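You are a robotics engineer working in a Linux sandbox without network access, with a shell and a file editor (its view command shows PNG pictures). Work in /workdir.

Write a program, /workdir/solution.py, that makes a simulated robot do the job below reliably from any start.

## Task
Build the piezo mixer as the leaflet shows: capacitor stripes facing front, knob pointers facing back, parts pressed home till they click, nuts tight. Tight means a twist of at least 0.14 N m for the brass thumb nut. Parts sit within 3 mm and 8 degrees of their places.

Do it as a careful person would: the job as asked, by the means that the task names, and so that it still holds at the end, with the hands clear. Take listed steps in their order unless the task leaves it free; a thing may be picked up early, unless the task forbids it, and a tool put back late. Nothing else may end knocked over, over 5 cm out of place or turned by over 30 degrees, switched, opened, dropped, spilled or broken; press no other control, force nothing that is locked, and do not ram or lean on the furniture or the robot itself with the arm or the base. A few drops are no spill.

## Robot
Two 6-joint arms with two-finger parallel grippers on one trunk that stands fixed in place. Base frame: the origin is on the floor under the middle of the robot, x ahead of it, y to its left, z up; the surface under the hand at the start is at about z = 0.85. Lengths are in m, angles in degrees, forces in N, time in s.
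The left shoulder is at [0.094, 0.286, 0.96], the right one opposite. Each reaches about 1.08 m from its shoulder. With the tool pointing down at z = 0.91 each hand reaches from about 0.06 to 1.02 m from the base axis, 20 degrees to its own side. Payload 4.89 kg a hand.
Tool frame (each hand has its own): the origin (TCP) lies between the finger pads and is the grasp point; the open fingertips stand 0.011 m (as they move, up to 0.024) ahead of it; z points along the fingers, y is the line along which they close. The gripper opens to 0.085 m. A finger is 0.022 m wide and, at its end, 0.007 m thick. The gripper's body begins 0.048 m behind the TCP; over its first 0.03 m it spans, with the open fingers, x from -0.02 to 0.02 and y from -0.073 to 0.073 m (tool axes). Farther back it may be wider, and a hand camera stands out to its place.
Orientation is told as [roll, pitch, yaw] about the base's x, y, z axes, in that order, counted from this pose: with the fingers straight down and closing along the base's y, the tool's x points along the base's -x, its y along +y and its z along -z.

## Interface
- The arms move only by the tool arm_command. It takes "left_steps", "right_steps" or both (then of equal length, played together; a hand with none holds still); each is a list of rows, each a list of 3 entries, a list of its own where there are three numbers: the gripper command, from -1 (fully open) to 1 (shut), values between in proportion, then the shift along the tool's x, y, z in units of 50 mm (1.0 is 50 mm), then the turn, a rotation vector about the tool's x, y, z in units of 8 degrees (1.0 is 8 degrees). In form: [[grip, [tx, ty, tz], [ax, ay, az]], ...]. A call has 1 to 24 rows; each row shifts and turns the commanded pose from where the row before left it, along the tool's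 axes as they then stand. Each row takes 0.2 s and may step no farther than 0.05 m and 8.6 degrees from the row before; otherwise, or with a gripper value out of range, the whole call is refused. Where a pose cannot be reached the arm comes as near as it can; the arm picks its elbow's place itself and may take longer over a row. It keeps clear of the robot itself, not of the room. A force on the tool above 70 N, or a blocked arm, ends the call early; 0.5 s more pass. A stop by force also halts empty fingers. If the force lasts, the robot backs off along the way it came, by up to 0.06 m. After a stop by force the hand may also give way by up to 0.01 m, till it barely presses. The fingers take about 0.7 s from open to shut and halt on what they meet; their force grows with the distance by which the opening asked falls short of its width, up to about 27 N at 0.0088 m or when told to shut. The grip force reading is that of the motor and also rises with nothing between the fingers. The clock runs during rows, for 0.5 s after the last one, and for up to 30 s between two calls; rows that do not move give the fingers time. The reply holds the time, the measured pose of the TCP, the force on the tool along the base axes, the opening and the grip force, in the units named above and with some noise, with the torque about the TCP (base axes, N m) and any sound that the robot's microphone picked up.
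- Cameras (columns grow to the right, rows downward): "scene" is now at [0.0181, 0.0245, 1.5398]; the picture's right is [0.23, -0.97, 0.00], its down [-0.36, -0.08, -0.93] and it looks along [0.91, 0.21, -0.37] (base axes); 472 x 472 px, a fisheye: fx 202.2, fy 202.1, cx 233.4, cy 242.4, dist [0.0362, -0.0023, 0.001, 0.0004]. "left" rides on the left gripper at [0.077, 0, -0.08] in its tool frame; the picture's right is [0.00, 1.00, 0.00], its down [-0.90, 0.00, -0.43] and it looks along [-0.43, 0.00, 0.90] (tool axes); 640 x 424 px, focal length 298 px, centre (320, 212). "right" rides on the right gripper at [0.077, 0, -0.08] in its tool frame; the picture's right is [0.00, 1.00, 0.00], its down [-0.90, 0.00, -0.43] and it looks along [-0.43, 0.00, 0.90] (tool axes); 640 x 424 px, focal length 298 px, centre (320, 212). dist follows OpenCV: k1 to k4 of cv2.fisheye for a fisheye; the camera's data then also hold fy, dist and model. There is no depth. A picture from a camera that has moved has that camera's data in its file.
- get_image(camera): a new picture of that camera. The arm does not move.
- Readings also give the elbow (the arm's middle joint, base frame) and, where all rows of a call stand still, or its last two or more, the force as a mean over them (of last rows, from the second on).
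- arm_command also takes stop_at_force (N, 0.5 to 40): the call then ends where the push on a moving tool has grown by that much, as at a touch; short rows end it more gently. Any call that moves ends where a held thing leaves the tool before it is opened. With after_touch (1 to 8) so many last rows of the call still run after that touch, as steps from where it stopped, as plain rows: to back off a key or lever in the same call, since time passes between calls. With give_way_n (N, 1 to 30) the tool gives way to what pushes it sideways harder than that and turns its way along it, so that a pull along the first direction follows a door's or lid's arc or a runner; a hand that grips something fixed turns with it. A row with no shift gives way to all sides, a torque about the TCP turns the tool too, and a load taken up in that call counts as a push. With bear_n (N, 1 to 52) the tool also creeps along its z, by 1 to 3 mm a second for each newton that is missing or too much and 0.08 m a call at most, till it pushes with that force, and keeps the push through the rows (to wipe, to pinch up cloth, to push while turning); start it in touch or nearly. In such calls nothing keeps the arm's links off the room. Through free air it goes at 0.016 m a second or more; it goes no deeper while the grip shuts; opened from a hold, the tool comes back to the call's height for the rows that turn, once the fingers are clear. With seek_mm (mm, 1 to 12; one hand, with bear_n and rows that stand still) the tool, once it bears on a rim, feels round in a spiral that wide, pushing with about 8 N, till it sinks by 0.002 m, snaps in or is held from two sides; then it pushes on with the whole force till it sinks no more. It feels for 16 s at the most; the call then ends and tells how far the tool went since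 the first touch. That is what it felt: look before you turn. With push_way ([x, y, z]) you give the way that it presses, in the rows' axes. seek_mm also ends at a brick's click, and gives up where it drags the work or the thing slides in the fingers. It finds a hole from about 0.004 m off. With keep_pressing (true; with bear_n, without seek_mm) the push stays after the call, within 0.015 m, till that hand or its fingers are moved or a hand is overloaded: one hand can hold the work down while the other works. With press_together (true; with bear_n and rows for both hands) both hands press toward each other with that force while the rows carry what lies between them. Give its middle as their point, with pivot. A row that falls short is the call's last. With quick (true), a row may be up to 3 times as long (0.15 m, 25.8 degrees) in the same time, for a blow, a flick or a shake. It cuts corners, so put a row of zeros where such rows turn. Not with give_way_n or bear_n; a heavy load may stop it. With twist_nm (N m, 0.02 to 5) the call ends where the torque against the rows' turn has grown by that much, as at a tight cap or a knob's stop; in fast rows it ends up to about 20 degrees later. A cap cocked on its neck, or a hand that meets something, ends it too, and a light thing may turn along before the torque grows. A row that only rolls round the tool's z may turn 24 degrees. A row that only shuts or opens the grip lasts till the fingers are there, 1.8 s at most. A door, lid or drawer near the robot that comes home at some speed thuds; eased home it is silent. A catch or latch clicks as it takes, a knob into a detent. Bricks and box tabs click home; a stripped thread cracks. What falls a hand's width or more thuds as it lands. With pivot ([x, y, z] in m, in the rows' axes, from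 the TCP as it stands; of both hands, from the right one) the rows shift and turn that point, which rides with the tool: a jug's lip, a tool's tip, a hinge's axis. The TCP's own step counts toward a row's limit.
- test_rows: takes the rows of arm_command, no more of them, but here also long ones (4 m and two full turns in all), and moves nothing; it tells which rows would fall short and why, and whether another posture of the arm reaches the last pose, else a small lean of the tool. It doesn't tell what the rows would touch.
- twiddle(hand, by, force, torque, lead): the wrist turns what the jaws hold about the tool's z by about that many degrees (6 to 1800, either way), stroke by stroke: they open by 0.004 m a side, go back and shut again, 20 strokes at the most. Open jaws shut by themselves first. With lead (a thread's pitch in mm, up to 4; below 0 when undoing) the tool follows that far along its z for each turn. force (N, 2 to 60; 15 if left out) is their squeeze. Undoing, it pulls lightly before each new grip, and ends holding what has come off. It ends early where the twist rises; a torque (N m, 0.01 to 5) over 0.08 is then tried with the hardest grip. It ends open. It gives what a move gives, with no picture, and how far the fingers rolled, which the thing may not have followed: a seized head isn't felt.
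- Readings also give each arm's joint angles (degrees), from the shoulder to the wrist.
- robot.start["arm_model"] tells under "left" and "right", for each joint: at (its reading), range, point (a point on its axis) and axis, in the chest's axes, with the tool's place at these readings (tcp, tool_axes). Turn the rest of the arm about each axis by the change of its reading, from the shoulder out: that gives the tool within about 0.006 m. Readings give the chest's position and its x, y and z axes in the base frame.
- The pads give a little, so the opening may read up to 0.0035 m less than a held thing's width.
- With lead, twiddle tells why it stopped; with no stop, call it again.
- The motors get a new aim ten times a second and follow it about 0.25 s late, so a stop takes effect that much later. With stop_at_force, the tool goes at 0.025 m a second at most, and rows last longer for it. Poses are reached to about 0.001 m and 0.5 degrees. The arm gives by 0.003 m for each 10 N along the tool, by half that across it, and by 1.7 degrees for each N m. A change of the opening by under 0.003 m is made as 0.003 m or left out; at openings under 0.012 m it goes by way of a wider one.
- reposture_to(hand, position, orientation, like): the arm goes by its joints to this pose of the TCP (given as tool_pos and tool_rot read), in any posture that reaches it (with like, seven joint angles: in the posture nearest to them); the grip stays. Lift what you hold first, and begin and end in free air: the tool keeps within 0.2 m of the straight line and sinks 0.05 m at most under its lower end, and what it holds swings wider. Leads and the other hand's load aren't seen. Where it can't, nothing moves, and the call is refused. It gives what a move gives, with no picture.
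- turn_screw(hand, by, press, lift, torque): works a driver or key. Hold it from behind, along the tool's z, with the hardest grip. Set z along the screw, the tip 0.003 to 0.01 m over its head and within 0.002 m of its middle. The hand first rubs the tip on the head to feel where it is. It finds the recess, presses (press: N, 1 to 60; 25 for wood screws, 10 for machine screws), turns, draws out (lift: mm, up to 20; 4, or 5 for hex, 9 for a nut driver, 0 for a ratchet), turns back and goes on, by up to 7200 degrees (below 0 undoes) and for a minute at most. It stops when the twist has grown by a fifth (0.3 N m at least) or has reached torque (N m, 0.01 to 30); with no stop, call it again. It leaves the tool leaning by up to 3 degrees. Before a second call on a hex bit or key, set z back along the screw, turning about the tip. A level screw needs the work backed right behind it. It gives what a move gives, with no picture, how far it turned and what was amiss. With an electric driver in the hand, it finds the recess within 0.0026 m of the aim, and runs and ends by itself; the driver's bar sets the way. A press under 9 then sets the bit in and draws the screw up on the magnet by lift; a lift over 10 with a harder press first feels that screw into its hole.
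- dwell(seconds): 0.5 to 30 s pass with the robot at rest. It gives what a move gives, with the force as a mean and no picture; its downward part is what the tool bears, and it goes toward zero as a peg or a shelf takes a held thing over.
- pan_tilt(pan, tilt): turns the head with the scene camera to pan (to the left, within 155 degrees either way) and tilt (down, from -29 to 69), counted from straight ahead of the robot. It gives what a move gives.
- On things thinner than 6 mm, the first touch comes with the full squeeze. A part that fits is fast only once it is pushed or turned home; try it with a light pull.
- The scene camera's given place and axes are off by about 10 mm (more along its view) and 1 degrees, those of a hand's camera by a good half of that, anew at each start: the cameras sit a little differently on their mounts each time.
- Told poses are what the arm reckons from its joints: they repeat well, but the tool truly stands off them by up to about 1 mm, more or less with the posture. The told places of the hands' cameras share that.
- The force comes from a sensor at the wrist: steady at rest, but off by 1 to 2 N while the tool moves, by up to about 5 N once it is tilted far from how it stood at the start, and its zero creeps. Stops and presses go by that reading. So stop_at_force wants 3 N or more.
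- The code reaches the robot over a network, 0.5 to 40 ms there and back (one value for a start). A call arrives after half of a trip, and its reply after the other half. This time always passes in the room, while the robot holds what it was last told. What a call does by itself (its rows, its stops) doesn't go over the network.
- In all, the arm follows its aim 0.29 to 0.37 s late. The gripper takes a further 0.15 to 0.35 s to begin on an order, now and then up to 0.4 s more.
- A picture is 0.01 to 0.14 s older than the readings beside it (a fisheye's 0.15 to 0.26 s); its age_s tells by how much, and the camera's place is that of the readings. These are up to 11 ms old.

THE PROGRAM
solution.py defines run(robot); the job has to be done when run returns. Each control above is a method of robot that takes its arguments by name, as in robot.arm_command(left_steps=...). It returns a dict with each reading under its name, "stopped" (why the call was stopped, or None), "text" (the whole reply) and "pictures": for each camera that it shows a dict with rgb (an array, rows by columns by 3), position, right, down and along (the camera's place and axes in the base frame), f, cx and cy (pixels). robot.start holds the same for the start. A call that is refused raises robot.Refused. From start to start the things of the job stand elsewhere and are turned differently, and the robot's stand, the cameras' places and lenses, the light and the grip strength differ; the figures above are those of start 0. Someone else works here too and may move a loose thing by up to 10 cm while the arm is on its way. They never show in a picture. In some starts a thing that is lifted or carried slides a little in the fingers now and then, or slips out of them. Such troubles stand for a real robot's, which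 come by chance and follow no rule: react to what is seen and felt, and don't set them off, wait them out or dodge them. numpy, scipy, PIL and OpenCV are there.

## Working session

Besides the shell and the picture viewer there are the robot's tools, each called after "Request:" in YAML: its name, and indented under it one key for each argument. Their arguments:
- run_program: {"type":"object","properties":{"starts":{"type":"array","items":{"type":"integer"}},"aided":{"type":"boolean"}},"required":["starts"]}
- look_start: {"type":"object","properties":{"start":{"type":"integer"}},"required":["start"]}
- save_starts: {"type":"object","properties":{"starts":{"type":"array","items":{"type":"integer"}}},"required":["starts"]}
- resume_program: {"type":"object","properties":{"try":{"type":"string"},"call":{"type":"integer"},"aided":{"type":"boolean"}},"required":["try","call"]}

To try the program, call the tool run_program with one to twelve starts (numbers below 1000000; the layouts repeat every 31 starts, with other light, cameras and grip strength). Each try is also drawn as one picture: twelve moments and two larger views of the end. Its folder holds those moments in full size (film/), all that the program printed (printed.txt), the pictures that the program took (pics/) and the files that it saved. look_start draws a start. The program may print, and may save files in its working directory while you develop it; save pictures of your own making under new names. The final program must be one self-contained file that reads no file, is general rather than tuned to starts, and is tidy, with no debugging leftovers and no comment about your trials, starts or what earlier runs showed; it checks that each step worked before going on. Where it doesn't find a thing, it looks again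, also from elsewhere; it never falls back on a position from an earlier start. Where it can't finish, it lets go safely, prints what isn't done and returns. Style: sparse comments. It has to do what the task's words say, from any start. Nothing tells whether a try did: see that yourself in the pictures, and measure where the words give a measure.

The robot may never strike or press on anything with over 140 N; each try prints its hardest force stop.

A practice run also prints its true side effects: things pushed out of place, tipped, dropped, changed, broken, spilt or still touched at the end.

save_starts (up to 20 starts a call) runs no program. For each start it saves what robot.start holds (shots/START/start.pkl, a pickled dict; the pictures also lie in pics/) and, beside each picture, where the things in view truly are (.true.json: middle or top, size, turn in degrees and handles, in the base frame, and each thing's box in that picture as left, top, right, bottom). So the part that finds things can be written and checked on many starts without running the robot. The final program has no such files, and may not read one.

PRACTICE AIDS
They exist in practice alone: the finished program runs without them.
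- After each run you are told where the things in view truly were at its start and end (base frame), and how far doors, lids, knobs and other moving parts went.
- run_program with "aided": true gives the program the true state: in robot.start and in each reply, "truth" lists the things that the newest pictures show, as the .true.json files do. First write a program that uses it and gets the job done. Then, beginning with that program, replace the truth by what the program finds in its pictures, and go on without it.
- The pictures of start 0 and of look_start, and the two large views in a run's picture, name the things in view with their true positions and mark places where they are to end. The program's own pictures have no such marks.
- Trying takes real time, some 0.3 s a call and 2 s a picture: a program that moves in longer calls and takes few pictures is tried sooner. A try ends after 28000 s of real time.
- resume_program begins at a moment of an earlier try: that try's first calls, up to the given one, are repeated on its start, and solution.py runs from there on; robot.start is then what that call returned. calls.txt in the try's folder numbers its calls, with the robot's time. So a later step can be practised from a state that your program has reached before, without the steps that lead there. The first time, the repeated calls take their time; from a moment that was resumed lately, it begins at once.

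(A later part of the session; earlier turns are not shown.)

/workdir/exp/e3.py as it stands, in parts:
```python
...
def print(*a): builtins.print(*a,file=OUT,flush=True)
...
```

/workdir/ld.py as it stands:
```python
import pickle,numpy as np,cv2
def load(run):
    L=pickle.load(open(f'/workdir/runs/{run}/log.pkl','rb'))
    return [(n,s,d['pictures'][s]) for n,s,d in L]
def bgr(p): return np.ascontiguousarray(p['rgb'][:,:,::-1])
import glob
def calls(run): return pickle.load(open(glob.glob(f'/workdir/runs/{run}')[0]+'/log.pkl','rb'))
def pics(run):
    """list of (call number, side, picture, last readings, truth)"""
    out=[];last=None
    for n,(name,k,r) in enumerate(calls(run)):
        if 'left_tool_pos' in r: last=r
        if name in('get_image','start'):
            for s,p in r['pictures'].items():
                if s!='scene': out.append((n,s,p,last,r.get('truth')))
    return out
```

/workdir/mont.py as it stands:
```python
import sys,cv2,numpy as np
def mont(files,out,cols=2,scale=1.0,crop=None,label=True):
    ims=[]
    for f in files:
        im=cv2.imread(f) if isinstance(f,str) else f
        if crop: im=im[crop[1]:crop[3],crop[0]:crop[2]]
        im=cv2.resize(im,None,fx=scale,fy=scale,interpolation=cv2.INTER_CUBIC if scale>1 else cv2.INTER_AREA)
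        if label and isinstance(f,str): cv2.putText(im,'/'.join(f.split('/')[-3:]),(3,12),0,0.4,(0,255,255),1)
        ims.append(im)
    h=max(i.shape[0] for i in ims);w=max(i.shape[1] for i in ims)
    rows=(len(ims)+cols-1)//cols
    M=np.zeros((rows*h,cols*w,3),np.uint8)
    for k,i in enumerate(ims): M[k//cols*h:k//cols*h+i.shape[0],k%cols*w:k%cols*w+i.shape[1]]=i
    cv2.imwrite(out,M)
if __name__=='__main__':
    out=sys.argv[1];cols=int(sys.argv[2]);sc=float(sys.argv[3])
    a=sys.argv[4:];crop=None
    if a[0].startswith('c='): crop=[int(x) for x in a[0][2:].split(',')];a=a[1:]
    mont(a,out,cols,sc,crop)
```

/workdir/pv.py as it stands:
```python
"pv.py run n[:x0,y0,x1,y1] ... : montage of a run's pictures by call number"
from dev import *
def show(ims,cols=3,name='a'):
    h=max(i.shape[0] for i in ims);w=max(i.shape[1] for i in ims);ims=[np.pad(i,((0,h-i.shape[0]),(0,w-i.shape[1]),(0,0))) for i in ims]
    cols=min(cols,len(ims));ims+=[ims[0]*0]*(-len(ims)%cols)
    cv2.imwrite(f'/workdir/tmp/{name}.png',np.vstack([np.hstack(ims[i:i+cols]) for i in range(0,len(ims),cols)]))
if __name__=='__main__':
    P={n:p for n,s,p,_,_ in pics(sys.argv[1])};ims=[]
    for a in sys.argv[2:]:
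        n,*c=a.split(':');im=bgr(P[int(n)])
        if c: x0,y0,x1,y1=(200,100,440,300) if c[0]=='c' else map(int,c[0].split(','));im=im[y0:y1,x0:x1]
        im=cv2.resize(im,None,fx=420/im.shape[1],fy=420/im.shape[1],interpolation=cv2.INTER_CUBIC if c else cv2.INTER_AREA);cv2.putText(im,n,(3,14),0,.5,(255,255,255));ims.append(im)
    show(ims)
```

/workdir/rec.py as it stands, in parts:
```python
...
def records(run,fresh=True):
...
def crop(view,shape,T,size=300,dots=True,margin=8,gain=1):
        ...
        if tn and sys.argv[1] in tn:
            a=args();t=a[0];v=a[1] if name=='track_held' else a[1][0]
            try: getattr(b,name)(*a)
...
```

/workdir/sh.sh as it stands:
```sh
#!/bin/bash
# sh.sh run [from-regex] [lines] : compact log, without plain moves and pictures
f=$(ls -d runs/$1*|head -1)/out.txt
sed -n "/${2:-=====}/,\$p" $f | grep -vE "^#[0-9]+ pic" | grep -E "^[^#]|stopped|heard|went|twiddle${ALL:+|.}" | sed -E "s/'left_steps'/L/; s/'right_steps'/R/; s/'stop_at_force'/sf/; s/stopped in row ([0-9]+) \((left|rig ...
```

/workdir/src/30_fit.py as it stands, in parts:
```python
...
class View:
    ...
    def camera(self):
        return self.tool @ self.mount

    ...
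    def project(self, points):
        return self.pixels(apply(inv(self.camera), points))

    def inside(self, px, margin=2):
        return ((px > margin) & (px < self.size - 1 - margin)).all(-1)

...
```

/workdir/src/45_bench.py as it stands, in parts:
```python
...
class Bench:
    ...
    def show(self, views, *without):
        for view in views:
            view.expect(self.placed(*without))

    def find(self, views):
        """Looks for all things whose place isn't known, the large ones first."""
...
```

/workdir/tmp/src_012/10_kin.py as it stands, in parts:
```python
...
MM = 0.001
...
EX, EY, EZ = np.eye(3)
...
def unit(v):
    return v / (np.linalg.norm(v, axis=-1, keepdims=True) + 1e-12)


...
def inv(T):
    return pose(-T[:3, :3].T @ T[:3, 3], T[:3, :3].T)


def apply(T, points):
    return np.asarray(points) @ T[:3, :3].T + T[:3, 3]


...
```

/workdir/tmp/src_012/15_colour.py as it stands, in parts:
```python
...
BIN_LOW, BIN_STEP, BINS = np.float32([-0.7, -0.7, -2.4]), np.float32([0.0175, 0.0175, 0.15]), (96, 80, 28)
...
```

Request:
run_program:
  starts: [5,10,13]
  aided: true

```text
start 5: the program ran to its end; ended at 401 s after 207 calls; force stops 0; side effects: none; picture: runs/018_start5/film.png
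truly, at the start (base frame, m): mixer chassis middle [0.604, 0.165, 0.887], turned -54.0 degrees; mixer panel middle [0.845, 0.162, 0.872], turned -90.0 degrees; block battery middle [0.584, 0.557, 0.859], turned 26.0 degrees; purple capacitor middle [0.712, 0.457, 0.873], turned -93.0 degrees; purple capacitor middle [0.708, 0.361, 0.873], turned -93.0 degrees; orange output module middle [0.501, 0.358, 0.862], turned -16.0 degrees; red channel card middle [0.471, 0.469, 0.856], turned -74.0 degrees; yellow channel card middle [0.75, 0.553, 0.856], turned -139.0 degrees; green channel card middle [0.573, 0.372, 0.856], turned 95.0 degrees; blue channel card middle [0.894, 0.384, 0.856], turned 63.0 degrees; brass thumb nut middle [0.649, -0.013, 0.855], turned -86.0 degrees; brass thumb nut middle [0.588, -0.09, 0.855], turned -59.0 degrees; brass thumb nut middle [0.588, -0.024, 0.855], turned -70.0 degrees; brass thumb nut middle [0.706, -0.072, 0.855], turned 131.0 degrees; red level knob middle [0.756, -0.082, 0.858], turned -41.0 degrees; yellow level knob middle [0.828, -0.045, 0.858], turned -169.0 degrees
truly, at the end (base frame, m): mixer chassis middle [0.605, 0.165, 0.887], turned -54.0 degrees; mixer panel middle [0.845, 0.162, 0.872], turned -90.0 degrees; purple capacitor middle [0.663, 0.174, 0.883], turned -57.0 degrees; orange output module middle [0.501, 0.358, 0.862], turned -16.0 degrees; red channel card middle [0.471, 0.469, 0.856], turned -74.0 degrees; green channel card middle [0.573, 0.372, 0.856], turned 95.0 degrees; brass thumb nut middle [0.649, -0.013, 0.855], turned -86.0 degrees; brass thumb nut middle [0.588, -0.09, 0.855], turned -59.0 degrees; brass thumb nut middle [0.588, -0.024, 0.855], turned -70.0 degrees; brass thumb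 nut middle [0.706, -0.072, 0.855], turned 131.0 degrees; red level knob middle [0.756, -0.082, 0.858], turned -41.0 degrees; yellow level knob middle [0.828, -0.045, 0.858], turned -169.0 degrees; blue level knob middle [0.668, -0.161, 0.858], turned -35.0 degrees; large black knob middle [0.875, -0.022, 0.858], turned 128.0 degrees; pink parts rack middle [0.746, 0.408, 0.857], turned -93.0 degrees; sponge middle [0.65, -0.43, 0.866]
Stopped: there is no way to take the capacitor. Not done: capacitor, capacitor, module
real 772 cpu 69 from 01:19:36

start 10: the program ran to its end; ended at 671 s after 367 calls; force stops 0; side effects: mx can1 is still touched; picture: runs/018_start10/film.png
truly, at the start (base frame, m): mixer chassis middle [0.703, 0.183, 0.887], turned -130.0 degrees; mixer panel middle [0.945, 0.153, 0.872], turned -92.0 degrees; block battery middle [0.996, 0.341, 0.859], turned -69.0 degrees; purple capacitor middle [0.776, 0.476, 0.873], turned -90.0 degrees; purple capacitor middle [0.775, 0.38, 0.873], turned -90.0 degrees; orange output module middle [0.701, 0.382, 0.862], turned 136.0 degrees; red channel card middle [0.824, 0.544, 0.856], turned 128.0 degrees; yellow channel card middle [0.677, 0.504, 0.856], turned 110.0 degrees; green channel card middle [0.602, 0.381, 0.856], turned -96.0 degrees; blue channel card middle [0.963, 0.449, 0.856], turned 145.0 degrees; brass thumb nut middle [0.683, -0.039, 0.855], turned -121.0 degrees; brass thumb nut middle [0.736, -0.049, 0.855], turned -118.0 degrees; brass thumb nut middle [0.736, -0.004, 0.855], turned -17.0 degrees; brass thumb nut middle [0.803, -0.035, 0.855], turned -76.0 degrees; red level knob middle [0.882, -0.071, 0.858], turned -56.0 degrees; yellow level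 knob middle [0.898, -0.014, 0.858], turned -161.0 degrees
truly, at the end (base frame, m): mixer chassis middle [0.703, 0.183, 0.887], turned -130.0 degrees; mixer panel middle [0.945, 0.153, 0.872], turned -92.0 degrees; purple capacitor middle [0.716, 0.123, 0.888], turned -124.0 degrees; purple capacitor middle [0.737, 0.143, 0.885], turned -130.0 degrees; green channel card middle [0.602, 0.381, 0.856], turned -96.0 degrees; brass thumb nut middle [0.683, -0.039, 0.855], turned -121.0 degrees; brass thumb nut middle [0.736, -0.049, 0.855], turned -118.0 degrees; brass thumb nut middle [0.736, -0.004, 0.855], turned -17.0 degrees; blue level knob middle [0.777, -0.103, 0.858], turned 96.0 degrees; panel rest middle [0.945, 0.153, 0.856], turned -92.0 degrees; pink parts rack middle [0.812, 0.428, 0.857], turned -90.0 degrees; piezo mixer leaflet middle [1.139, 0.175, 0.983], turned -90.0 degrees
Stopped: the capacitor didn't click home. Not done: capacitor, module
real 1294 cpu 78 from 01:19:39

start 13: the program ran to its end; ended at 890 s after 501 calls; force stops 0; side effects: none; picture: runs/018_start13/film.png
truly, at the start (base frame, m): mixer chassis middle [0.639, 0.181, 0.887], turned 8.0 degrees; mixer panel middle [0.894, 0.208, 0.872], turned -92.0 degrees; block battery middle [0.561, 0.586, 0.859], turned -171.0 degrees; purple capacitor middle [0.74, 0.529, 0.873], turned -77.0 degrees; purple capacitor middle [0.762, 0.435, 0.873], turned -77.0 degrees; orange output module middle [0.947, 0.441, 0.862], turned 42.0 degrees; red channel card middle [0.915, 0.53, 0.856], turned 88.0 degrees; yellow channel card middle [0.92, 0.384, 0.856], turned 85.0 degrees; green channel card middle [0.777, 0.336, 0.856], turned 99.0 degrees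; blue channel card middle [0.66, 0.388, 0.856], turned 83.0 degrees; brass thumb nut middle [0.623, 0.056, 0.855], turned -118.0 degrees; brass thumb nut middle [0.573, 0.004, 0.855], turned -68.0 degrees; brass thumb nut middle [0.618, 0.001, 0.855], turned 12.0 degrees; brass thumb nut middle [0.756, -0.032, 0.855], turned -61.0 degrees; red level knob middle [0.693, -0.046, 0.858], turned 59.0 degrees; yellow level knob middle [0.807, -0.007, 0.858], turned -171.0 degrees
truly, at the end (base frame, m): mixer chassis middle [0.638, 0.182, 0.887], turned 8.0 degrees; mixer panel middle [0.894, 0.208, 0.872], turned -92.0 degrees; block battery middle [0.561, 0.586, 0.859], turned -171.0 degrees; purple capacitor middle [0.68, 0.241, 0.885], turned 8.0 degrees; purple capacitor middle [0.638, 0.234, 0.885], turned 8.0 degrees; orange output module middle [0.718, 0.206, 0.883], turned -172.0 degrees; green channel card middle [0.777, 0.336, 0.856], turned 99.0 degrees; blue channel card middle [0.656, 0.389, 0.856], turned 103.0 degrees; brass thumb nut middle [0.623, 0.056, 0.855], turned -118.0 degrees; brass thumb nut middle [0.573, 0.004, 0.855], turned -68.0 degrees; brass thumb nut middle [0.618, 0.001, 0.855], turned 12.0 degrees; brass thumb nut middle [0.756, -0.032, 0.855], turned -61.0 degrees; red level knob middle [0.693, -0.046, 0.858], turned 59.0 degrees; yellow level knob middle [0.807, -0.007, 0.858], turned -171.0 degrees; green level knob middle [0.766, 0.04, 0.858], turned -113.0 degrees; blue level knob middle [0.804, -0.076, 0.858], turned -13.0 degrees
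real 1746 cpu 85 from 01:19:37
```

```bash
cd /workdir; for s in 5 10 13; do echo "== $s"; grep -E "^HOP|TROUBLE" runs/018_start$s/out.txt | head -36 | sed -E 's/HOP //; s/E\[[^]]*\] //; s/tilt //; s/yaw /y/; s/ +/ /g; s/stop/s/' | cut -c1-90 | paste - - - ; done
```

```text
== 5
0 0 h5.7 s [-0.5 0.3] 0/0 y-0.3	0 0 h7.1 s [-0.5 -0.4] 0/0 y-0.3	0.7 0 h7.3 s [-0.6 0.5] 0/1 y-0.3
-0.7 0 h7.1 s [ 0.5 -0.5] 0/1 y-0.3	1.4 0 h6.1 s [0.6 0.6] 0/1 y-0.3	-1.4 0 h6.3 s [ 0.1 -0.4] 0/1 y-0.3
2.1 0 h6.1 s [-0. 0.5] 0/1 y-0.3	-2.1 0 h6.1 s [ 0. -0.5] 0/0 y-0.3	3 0 h6.1 s [ 0.2 -0.1] 0/0 y-0.3
0 0 h5.2 s [-0.4 0.5] 0/0 y-0.3	0 0.7 h7.2 s [-0.2 -0.4] 0/0 y-0.3	0 -0.7 h7.3 s [0. 0.6] 0/1 y-0.3
0 1.4 h7.1 s [-0.1 -0.6] 0/1 y-0.3	0 -1.4 h5.8 s [ 0.8 -0.4] 0/1 y-0.3	0 2.1 h6.1 s [-0.6 0. ] 0/0 y-0.3
0 -2.1 h5.9 s [0.4 0.3] 0/0 y-0.3	0 0 h6.2 s [-0.3 0.1] 0/0 y-0.3	press [0 0] False [ 0.3 -0.2 3.9 -0. -0.5 0. ] 0/0 y-0.3
TROUBLE the capacitor didn't click home	TROUBLE the capacitor isn't in its seat	0 0 h9.1 s [-0.1 -0. ] 0/0 y-3.3
0 0 h9.1 s [-0.1 0.1] 0/0 y-3.3	0.7 0 h9.2 s [-0.3 -0.4] 0/0 y-3.3	-0.7 0 h10.1 s [0.4 0.1] 0/4 y-3.3
1.4 0 h9.5 s [ 0.3 -0.1] 0/8 y-3.3	-1.4 0 h9.5 s [ 3.3 -0.1] 0/9 y-3.3	2.1 0 h9.3 s [ 0.1 -0.2] 0/10 y-3.3
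-2.1 0 h8.6 s [-0.2 0.7] 0/9 y-3.3	3 0 h9.6 s [-0.4 -0.6] 0/11 y-3.3	0 0 h9.6 s [0.2 0.7] 0/6 y-3.3
0 0.7 h9.5 s [ 0. -0.1] 0/6 y-3.3	0 -0.7 h9.6 s [-0.1 0.2] 0/4 y-3.3	0 1.4 h9.5 s [ 0.4 -0.2] 0/5 y-3.3
0 -1.4 h9.5 s [-0.1 0. ] 0/4 y-3.3	0 2.1 h8.4 s [-0.2 0.2] 0/4 y-3.3	0 -2.1 h8.4 s [ 0.4 -0.3] 0/5 y-2.3
== 10
0 0 h6.1 s [-0.2 0.2] 0/0 y-0.0	0 0 h5.8 s [-0.2 -0.1] 0/0 y-0.0	0.7 0 h6.6 s [ 0.5 -0.4] 1/0 y-0.0
-0.7 0 h5.6 s [0.6 0.2] 0/0 y-0.0	1.4 0 h7.6 s [-1.4 -0.1] 0/0 y-0.0	-1.4 0 h5.7 free [1.3 0.6] 1/1 y-0.0
2.1 0 h6.4 s [-1. -0.8] 1/0 y-0.0	-2.1 0 h6.3 s [0.4 0.1] 0/0 y-0.0	3 0 h6.3 s [0.2 0.1] 1/0 y-0.0
0 0 h5.7 free [-0. 0.4] 0/0 y-0.0	0 0.7 h5.7 s [-0.3 -0.2] 1/1 y-0.1	0 -0.7 h6.4 s [-0.2 -0.4] 0/0 y-0.0
0 1.4 h6.4 s [-0.4 0.1] 1/1 y-0.1	0 -1.4 h6.6 s [ 0.5 -0.3] 0/0 y-0.0	0 2.1 h6.4 s [0.6 0.2] 1/1 y-0.0
0 -2.1 h6.3 s [-0.2 -0.3] 0/0 y-0.0	0 0 h5.5 s [-0.2 0.4] 1/1 y-0.0	press [0 0] True [ 0.4 -0.7 -0.4 0.2 0.4 0.1] 0/0 y-0.0
0 0 h6.3 free [0.4 0.3] 0/0 y1.5	0 0 h5.9 s [ 0.3 -0.3] 0/1 y1.6	0.7 0 h7.1 s [-0.1 -0.1] 1/0 y1.6
-0.7 0 h6.5 s [-0.6 0.6] 0/0 y1.6	1.4 0 h6.1 s [ 0.4 -0.6] 0/4 y1.6	-1.4 0 h7.4 s [0.1 0.5] 0/5 y1.2
2.1 0 h6.2 s [-0.8 -0.1] 0/4 y1.6	-2.1 0 h7.2 s [ 0.5 -0.2] 0/5 y0.7	3 0 h6.2 s [-0.5 -0.5] 0/5 y0.6
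0 0 h6.8 s [-0.5 0.6] 0/3 y1.3	0 0.7 h7.0 s [ 0.2 -0.1] 0/1 y1.4	0 -0.7 h5.7 s [ 0.2 -0. ] 0/1 y0.9
0 1.4 h6.0 s [0. 0.3] 0/1 y1.3	0 -1.4 h6.1 s [-0.1 -0.2] 0/1 y1.3	0 2.1 h5.8 s [0.3 0. ] 0/1 y0.7
0 -2.1 h6.0 s [-0.3 -0.3] 0/1 y0.8	3 0 h5.9 s [-0.1 0.3] 0/1 y1.3	rimpress False [-1.2 -2.7 5.8 -0.1 -0.4 -0.5] 0/1 y1.3
== 13
0 0 h6.2 s [ 0.6 -0.4] 0/1 y0.0	0 0 h5.7 s [ 0.6 -0.4] 0/0 y0.1	0.7 0 h6.0 s [-0.2 0.1] 0/0 y0.0
-0.7 0 h6.4 s [-0.9 0.3] 0/0 y0.1	1.4 0 h6.3 s [-0.8 -0.4] 0/0 y0.1	-1.4 0 h6.7 s [ 1.7 -0. ] 0/0 y0.1
2.1 0 h7.1 s [-1.4 0.3] 1/1 y0.1	-2.1 0 h6.4 s [ 0.4 -0.3] 0/0 y0.1	3 0 h6.2 s [-0.4 0.5] 0/0 y0.1
0 0 h5.4 s [ 0.3 -0.2] 0/0 y0.1	0 0.7 h6.4 s [0.5 0.1] 0/0 y-0.5	0 -0.7 h6.3 s [ 0.4 -0.8] 0/0 y0.0
0 1.4 h6.2 s [-0.4 0.7] 0/0 y0.0	0 -1.4 h6.5 s [ 0.6 -0.2] 0/0 y0.0	0 2.1 h6.2 s [-1.4 0.2] 0/0 y0.0
0 -2.1 h6.3 s [ 0.3 -0.4] 0/1 y0.1	0 0 h5.7 s [ 0.1 -0.2] 0/0 y0.0	press [0 0] True [ 0.5 0.3 -0.5 -0.1 -0.7 -0.1] 1/0 y0.0
0 0 h7.8 s [0.5 0. ] 0/0 y-3.6	0 0 h7.8 s [-0.6 -0. ] 0/2 y-3.6	0.7 0 h7.6 s [-0.1 0.3] 1/0 y-4.2
-0.7 0 h7.5 s [ 0.6 -0.2] 0/1 y-5.1	1.4 0 h7.5 s [-1.7 -0.3] 0/1 y-5.1	-1.4 0 h7.3 s [-0.1 0.2] 0/4 y-5.6
2.1 0 h6.2 s [-0.1 0. ] 1/4 y-6.1	-2.1 0 h7.4 s [-0.4 -0.5] 1/6 y-6.1	3 0 h6.2 s [-0. 0.5] 0/7 y-6.6
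0 0 h5.9 s [-0.2 -0.2] 0/7 y-7.1	0 0.7 h5.9 s [ 0. -0.6] 1/7 y-7.1	0 -0.7 h5.9 s [0.3 0.8] 1/6 y-6.6
0 1.4 h6.3 s [-0.3 -0.4] 0/7 y-7.1	0 -1.4 h6.0 s [0.2 0.4] 1/6 y-7.1	0 2.1 h6.1 s [-0.5 -0.2] 0/7 y-6.6
0 -2.1 h6.0 s [ 0.6 -0. ] 1/6 y-7.1	3 0 h6.0 s [-0. -0.3] 0/7 y-7.1	rimpress False [ 2.9 0.5 5.9 0.1 0.1 -0.2] 0/7 y-7.0
```

```bash
cd /workdir && ALL=1 W=175 bash sh.sh 018_start5 '===== cap' 80 | grep -v "^ alt" | sed -n '1,3p;12,22p;50,72p'; for s in 10 13; do grep -E "^plan|HOP (rim)?press|TROUBLE|tapped" runs/018_start$s/out.txt | sed -E 's/ +/ /g; s/np.float64//; s/array//' | cut -c1-140 | head -14; done
```

```text
===== cap cpu 46
plan cap True [('left', (0.1), ([0 , 0 , 29.3, 0 , 0 , -10 ]))]
#14 t48.7 {L: 5} p[0.7073, 0.3612, 0.969] F[0.3, -0.4, 0.2] w30.7 g0.0
#23 t59.2 {L: 5} p[0.6506, 0.1888, 0.9742] F[-0.3, 0.2, 0.2] w22.1 g26.0
 held cap [0 0 0 0 0 -0] f0.72 l1.60 E[0.3 0.5 -0.8] tilt 0/0 yaw -0.2
 track chassis [1 0.4 0 0 0 0 ] f0.68 l1.51 109747 E[0.6 0.1 0 ] tilt 0/0 yaw -0.3
#25 t62.7 {L: 2, sf: 6} p[0.6519, 0.1889, 0.9201] F[0.1, 0.7, -0.1] w22.1 g26.2
 held cap [0 0 0 0 0 0.1] f0.73 l1.16 E[0.8 0.6 0.2] tilt 0/0 yaw -0.3
 track chassis [0 0.5 0 0 0 -0.1] f0.63 l1.48 178651 E[0.7 0.6 0 ] tilt 0/0 yaw -0.4
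#27 t64.2 {L: 1, sf: 6} p[0.6518, 0.1889, 0.9144] F[-0.1, -0.3, -0.2] w22.1 g25.6
#28 t67.0 {L: 10, sf: 4} p[0.6517, 0.1895, 0.9106] F[-0.8, -0.1, 1.3] w22.1 g25.5 STOP@10
HOP 0 0 h5.7 stop [-0.5 0.3] E[0.6 0.2 -0.3] tilt 0/0 yaw -0.3
#29 t69.3 {L: 10, sf: 4} p[0.6512, 0.1891, 0.912] F[-0.6, -0.4, 0.4] w22.1 g26.0 STOP@9
HOP 0 0 h7.1 stop [-0.5 -0.4] E[0.1 -0.2 0.1] tilt 0/0 yaw -0.3
HOP 0 -2.1 h5.9 stop [0.4 0.3] E[0.5 0.2 -1.1] tilt 0/0 yaw -0.3
#44 t107.7 {L: 10, sf: 4} p[0.6517, 0.1892, 0.9111] F[-0.2, -0.1, 1.4] w22.1 g25.8 STOP@10
HOP 0 0 h6.2 stop [-0.3 0.1] E[0.6 -0.1 -0.8] tilt 0/0 yaw -0.3
#45 t110.5 {L: 10, 'bear_n': 21.073999999999998} p[0.6517, 0.1893, 0.9088] F[-3.7, 1.4, 18.8] w22.1 g25.3
HOP press [0 0] False [0.3 -0.2 3.9 0 -0.5 0 ] E[0.7 0.1 -3.1] tilt 0/0 yaw -0.3
#46 t112.8 {L: 1} p[0.6517, 0.1894, 0.9088] F[-0.1, 0.1, 0.0] w28.7 g0.0
#47 t114.9 {L: 2, sf: 8} p[0.6516, 0.1894, 0.9333] F[-0.7, 0.1, 0.3] w28.7 g0.1
#48 t116.4 {L: 1} p[0.6516, 0.1894, 0.9333] F[-0.2, 0.0, 0.1] w0.0 g20.7
#49 t117.3 {L: 1, sf: 6} p[0.6516, 0.1892, 0.9371] F[0.0, 0.0, -0.1] w0.0 g21.0
#50 t121.2 {L: 16, sf: 36} p[0.6517, 0.1892, 0.9125] F[-0.5, -0.6, 0.3] w0.0 g20.5
 tapped False -12.656352593582776
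TROUBLE the cap didn't click home
#51 t122.7 {L: 1, sf: 10} p[0.6517, 0.1893, 0.9327] F[0.0, -0.3, 0.3] w0.0 g21.5
#52 t124.9 {L: 2, sf: 15} p[0.6515, 0.189, 0.9698] F[-0.1, 0.2, 0.0] w0.0 g21.2
#53 t126.4 {R: 1, sf: 10} p[0.3496, -0.3792, 1.0998] F[-0.1, 0.9, 0.4] w85.1 g0.1
#54 t127.3 {L: 1} p[0.6522, 0.1893, 0.9692] F[-0.5, -0.2, 0.1] w0.0 g21.3
 track chassis [0 -0.2 0 0 0 0 ] f0.65 l1.44 112952 E[-0.3 0.4 0 ] tilt 0/0 yaw -0.4
 seated cap [-0.7 -0.2 -1.1 0 0 -1 ] f0.23 l-1.57 E[12.7 -18.2 4.9] tilt 0/90 yaw -16.6
TROUBLE the cap isn't in its seat
#56 t129.2 {L: 1, sf: 10} p[0.652, 0.1892, 0.9886] F[-0.3, 0.0, -0.2] w85.1 g0.0
#57 t130.7 {R: 1, sf: 10} p[0.3496, -0.3789, 1.1194] F[0.4, 0.1, -0.2] w85.1 g0.1
#58 t131.6 {R: 1} p[0.3499, -0.3801, 1.0803] F[0.4, 0.4, 0.2] w85.1 g0.1
#59 t132.8 {L: 2} p[0.6677, 0.2027, 1.0654] F[0.2, 0.4, 0.0] w85.1 g0.0
plan capacitor True [('left', (0.1), ([ -0. , -0. , 29.3, 0. , 0. , -10. ]))]
HOP press [0 0] True [ 0.4 -0.7 -0.4 0.2 0.4 0.1] E[ 0.8 -0.9 -0.4] tilt 0/0 yaw -0.0
plan capacitor True [('left', (2.2), ([ 4.2, 0. , 29.3, -2.6, 0. , -9.7]))]
HOP rimpress False [-1.2 -2.7 5.8 -0.1 -0.4 -0.5] E[-0.6 0.1 -1.2] tilt 0/1 yaw 1.3
HOP press [ 0. -0.7] False [-1.4 -3. 5.7 0.3 -0.8 -0.4] E[-0.9 -0.3 -1.4] tilt 1/0 yaw 1.4
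 tapped False -11.674033287758178
TROUBLE the capacitor didn't click home
TROUBLE the capacitor isn't in its seat
plan capacitor True [('left', (1.9), ([ -0.2, 1.4, 29.2, 0.2, -0.9, -10. ]))]
plan capacitor False [('left', (0.1), ([-12.6, 10.3, 9.1, 7.7, -6.4, -0. ]))]
plan capacitor True [('left', (0.1), ([-13.3, 9.3, -1. , 8.2, -5.7, 0. ])), ('right', np.float64(6.8), array([ 0. , -0. , 38.3, -0. , 0. , -
HOP press [0 0] False [ 0.4 0.2 7.4 0.1 -0.7 0.1] E[-0.4 1.4 0.4] tilt 1/2 yaw -2.2
 tapped False -11.88732017795946
TROUBLE the capacitor didn't click home
plan capacitor True [('left', (0.3), ([ 0. , 0. , 29.3, -0. , -0. , -10. ]))]
HOP press [0 0] True [ 0.5 0.3 -0.5 -0.1 -0.7 -0.1] E[ 0.7 0.5 -0.6] tilt 1/0 yaw 0.0
plan capacitor True [('left', (2.7), ([ 4.2, 0. , 29.3, -2.6, 0. , -9.7]))]
plan capacitor True [('left', (1.5), ([ 1.4, -4. , 29.3, -0.9, 2.4, -9.7]))]
plan capacitor True [('left', (2.6), ([ 4.2, 0. , 29.3, -2.6, 0. , -9.7]))]
HOP rimpress False [ 2.9 0.5 5.9 0.1 0.1 -0.2] E[-0.2 0.4 -1.1] tilt 0/7 yaw -7.0
HOP press [0 0] False [ 3.1 0.5 5.9 0.3 0.3 -0.2] E[-1. 0.3 -1.1] tilt 0/7 yaw -7.0
 tapped False -5.255126821994249
TROUBLE the capacitor didn't click home
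TROUBLE the capacitor isn't in its seat
plan capacitor False [('left', (1.7), ([-16.7, 3.6, 9. , 9.8, -2.2, 0. ]))]
plan capacitor True [('right', (0.3), ([16.1, 2.8, -1. , -9.8, -1.7, 0. ])), ('left', np.float64(6.4), array([ -0. , 0. , 38.3, 0. , 0. , -1
TROUBLE the capacitor slipped out of the fingers
plan capacitor True [('right', (0.1), ([-15.3, -5.6, -1. , 9.4, 3.4, 0. ])), ('left', np.float64(7.0), array([ -0. , 0. , 38.3, 0. , 0. , -1
```

```bash
cd /workdir && export OMP_NUM_THREADS=1 PYTHONPATH=/workdir:$PYTHONPATH && cat > tmp/n2.py <<'E'
from rec import *
ims=[]
for n,name,b,args,truth,tn in records('017_start2'):
    if 103<=n<=146 and (tn=='capacitor' or name=='find'):
        a=args()
        if name=='find':
            lost=[t for t in b.things if t.pose is None and t.name=='capacitor']
            if not lost: continue
            b.find(*a)
            for v in a[0]:
                if lost[0].pose is not None: ims.append(crop(v,lost[0].form.shape,lost[0].pose,dots=True,margin=16))
        else:
            t=a[0];v=a[1] if name=='track_held' else a[1][0]
            getattr(b,name)(*a);ims.append(crop(v,t.form.shape,t.pose,dots=False,margin=16))
show(ims,4)
E
python tmp/n2.py >/dev/null; W=150 bash sh.sh 017_start2 '^#11[0-9] ' 24 | grep -v "^ alt"
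```

```text
 end f0.67 pins -1.13
 end f0.60 pins -0.31
found cap [659.6 105.2 885.5] [-8.4 -5.5 0 ] True 0.86 E[-6.4 -3.8 -1.5] tilt 90/90 yaw 89.8
plan cap True [('right', (0.2), ([13.3, -9.3, -1 , -8.2, 5.7, 0 ])), ('left', (6.8), ([0 , 0 , 38.3, 0 , 0 , -10 ]))]
 track cap [2.9 2 0 0 0 -3.2] f0.69 l0.75 1545 E[-3.3 -2.2 -1.5] tilt 90/90 yaw 86.6
 track cap [0.3 0.3 0 0 0 0.2] f0.64 l0.75 2260 E[-3 -1.9 -1.5] tilt 90/90 yaw 86.8
 held cap [-0.1 -0.1 0 0 0 0 ] f0.55 l0.35 E[-4 -1.7 -1.4] tilt 90/90 yaw -89.3
 SLID cap [-0.5 -0.2 -1.5 0 1 0 ] f0.70 l0.38 E[-3.6 -1.5 -0.1] tilt 91/90 yaw -89.3
 held cap [0.1 -0.1 0 0 0 0 ] f0.74 l0.36 E[0.3 -1.9 -2.7] tilt 45/136 yaw -48.9
 offered [-1.3 -2.8 0.9 0 1.8 1.8] f0.58 l0.91 E[-1 -4.7 -1.8] tilt 45/136 yaw -48.9
 offered [-0.2 -0.4 0.1 0 0 0 ] f0.56 l1.01 E[-1.2 -5.1 -1.7] tilt 45/136 yaw -48.9
 held cap [-0.1 0 0 -0.1 0 -0.7] f0.52 l1.19 E[-2.1 -4.1 -1.8] tilt 45/135 yaw -49.0
 held cap [-0.3 0.1 0 0 0 -0.4] f0.52 l0.77 E[-0.9 0.8 -4.8] tilt 0/179 yaw 63.6
 track chassis [-0.6 0.3 0 0 0 0 ] f0.61 l1.45 97274 E[-1 -1.1 0 ] tilt 0/0 yaw 0.0
 held cap [-0.2 0 0 0 0 -0.2] f0.53 l0.06 E[-1.3 1.1 -4.5] tilt 0/179 yaw 66.1
 track chassis [0.4 0.2 0 0 0 0 ] f0.59 l1.34 158622 E[-0.7 -0.9 0 ] tilt 0/0 yaw 0.1
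#145 t294.2 {L: 6, sf: 5} p[0.6835, 0.1197, 0.9159] F[-0.3, -0.3, 0.7] w22.0 g27.5 STOP@6
 touched [-0.4 0 2.3 0.1 0 -0.1] E[-0.5 0.9 -4.8] tilt 0/179 yaw 65.6
 pressed False [0.1 -0.3 -3.9 -0.1 -0.3 -0.2] E[-1 -0.5 -11 ] tilt 0/180 yaw -26.3
```

View /workdir/tmp/a.png

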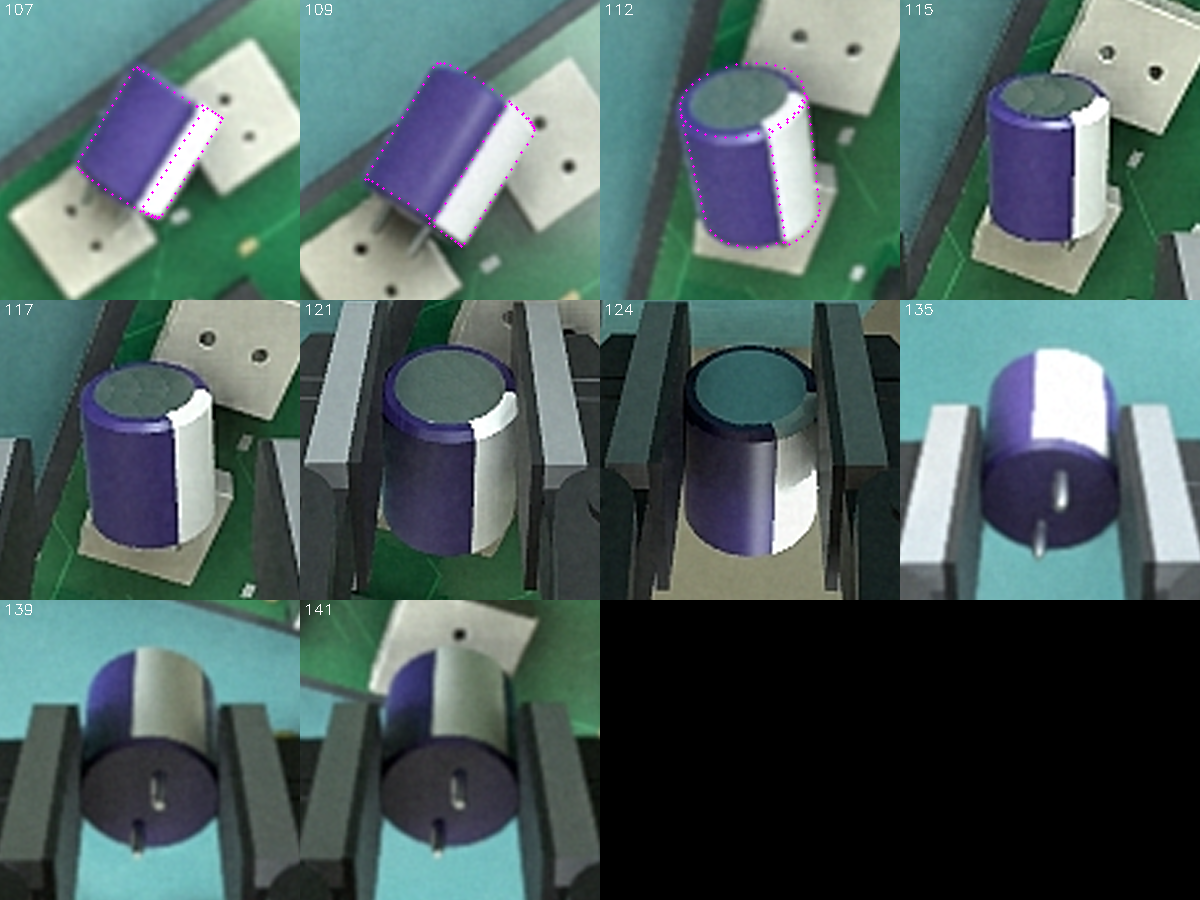

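```bash
cd /workdir && export OMP_NUM_THREADS=1 PYTHONPATH=/workdir:$PYTHONPATH && cat dev.py | head -30; cat > tmp/n3.py <<'E'
from rec import *
disc_=np.array([[(x,y,0) for x in np.linspace(-5,5,9)] for y in np.linspace(-5,5,9)])*MM
def ends(v,T):
    out=[]
    for s,h in((1,24.9),(-1,0)):
        P=apply(T,disc_+h*MM*EZ);c=unit(v.camera[:3,3]-P[4,4])@T[:3,2]*s
        px=np.float32(v.project(P));loc=apply(inv(v.camera),P)
        free=v.inside(px)&(cv2.remap(v.depth,px,None,cv2.INTER_NEAREST)>loc[...,2]-6*MM)
        if c>0.25 and free.mean()>.97:
            code=v.code[px[...,1].round().astype(int),px[...,0].round().astype(int)]
            b=BIN_LOW[1]+BIN_STEP[1]*(np.unravel_index(code,BINS)[1]+.5)
            out.append((s,c,np.median(b)))
    return out
for run in sys.argv[1:]:
  for d in sorted(glob.glob(f'/workdir/runs/{run}*')):
    name=d.split('/')[-1];o=[]
    for n,nm,b,args,truth,tn in records(name):
        if tn=='capacitor':
            a=args();t=a[0];v=a[1] if nm=='track_held' else a[1][0]
            try: getattr(b,nm)(*a)
            except Trouble: continue
            if t.pose is not None: o+=[f"{'' if s>0 else 'F'}{bl*100:.0f}"+('*' if c<.45 else '') for s,c,bl in ends(v,t.pose)]
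    print(name,' '.join(o))
E
timeout 550 python tmp/n3.py 017_start2 017_start14 016_start14 014_start9 013_start3 018_start13 018_start10 2>&1 | tail -20
```

```text
import glob,sys,pickle,time
for _f in sorted(glob.glob('/workdir/src/*.py')): exec(compile(open(_f).read(),_f,'exec'))
from ld import load,bgr,calls,pics
from mont import mont
np.set_printoptions(precision=2,suppress=True,linewidth=160)
def draw(view,items,scale=3,crop=True,margin=15,gain=None):
    im=view.rgb[:,:,::-1]
    im=np.clip(im*(gain or 1),0,255).astype('u1')
    im=cv2.resize(im,None,fx=scale,fy=scale,interpolation=cv2.INTER_CUBIC);A=[]
    for shape,T in items:
        idx=view.edge_samples(shape,T);px=view.project(apply(T,shape.edges[idx,:3]));A.append(px)
        for u,v in (px+.5)*scale-.5: cv2.circle(im,(int(round(u)),int(round(v))),0 if scale<3 else 1,(255,0,255),-1)
    A=np.concatenate(A)
    if crop and len(A):
        a=np.maximum((A.min(0)-margin)*scale,0).astype(int);b=((A.max(0)+margin)*scale).astype(int);im=im[a[1]:b[1],a[0]:b[0]]
    return im
def fitdims(views,Ts,solids,which,reach=1.5,step=1.0):
    """per solid: refit bounding extents; prints new (cx,cy,w,d,low,high)"""
    for it,r in enumerate((reach*2,reach,reach,reach*.6)):
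        sh=Shape(solids,step,20);N={i:[np.eye(6)*1e7,np.zeros(6),0] for i in which}
        for v,T in zip(views,Ts):
            idx=v.edge_samples(sh,T)
            if len(idx)<5: continue
            off,w,J=v.match(sh,T,idx,r);w=w/(1+(off/(.6*r))**2)**2
            for i in which:
                m=sh.edge_of[idx]==i;s=solids[i]
                Jl=J[m,:3]@(inv(v.camera)@T@s.at)[:3,:3];P=apply(inv(s.at),sh.edges[idx[m],:3])
                lo=np.r_[s.outline.min(0),s.low];hi=np.r_[s.outline.max(0),s.high];t=(P-lo)/(hi-lo)
                if s.flat: t[:,2]=1
                K=np.c_[Jl*(1-t),Jl*t];N[i][0]+=K.T*w[m]@K;N[i][1]+=K.T@(w[m]*off[m]);N[i][2]+=w[m].sum()
017_start2 -1 -3 -4 -4 -3 -3 -3 -4 -4 -4 F-3* F-1 F-1 F1 13 4 4 3
017_start14 -1 -1 -1 -1 -1 -1 F11* F15 F15 F13 -3 F17 F17 F17 F18 F15* F18 F15 F13 -3 -3 -3 -1 -1 -1 -1 -1 -1 F8* F20* F22 F22 F13 -3 -3 -3 -3 -3 F15* F17 F15 F13 -1 -1 -1 -1 -1 F13* F17 F15 F11 -3 -3 -3 -3 -3 -3 -3 -3 -3 -1 -1 -3 -3 -3
016_start14 F11* F13 F15 F13* F17 F15 -1 -1 -1 F15 F11* F20* F24 F22 F13 -3 -3 -3 -1
014_start9 -1 -3 -3 -3 -3 -4 -4* F10* F13 F8 F15 -3 -3 -3
013_start3 -3 -3 -4* -4* -3* F13* F17 F13 F11 -3 F11* F13 F15 F13 -3 -3 -3
018_start13 -3 -3 -3 -4 -4 -1 -4 -1 -1 -1 -1 -1 F11* F13 F15 F13 1 -1 F11* F13 F13 F13 -3 -4 1* 1* 1 1 F10* F13 F8 F8 -1 -4 -4
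018_start10 -3 -3 -3 -3 -3 -1 -1 -1 1 1 F20* F24 F24 F10 -3 -3 -3 F10* F11 F13 F13 -1 -1 -1 F11* F15 F13 F11 -3 -3 -3
```

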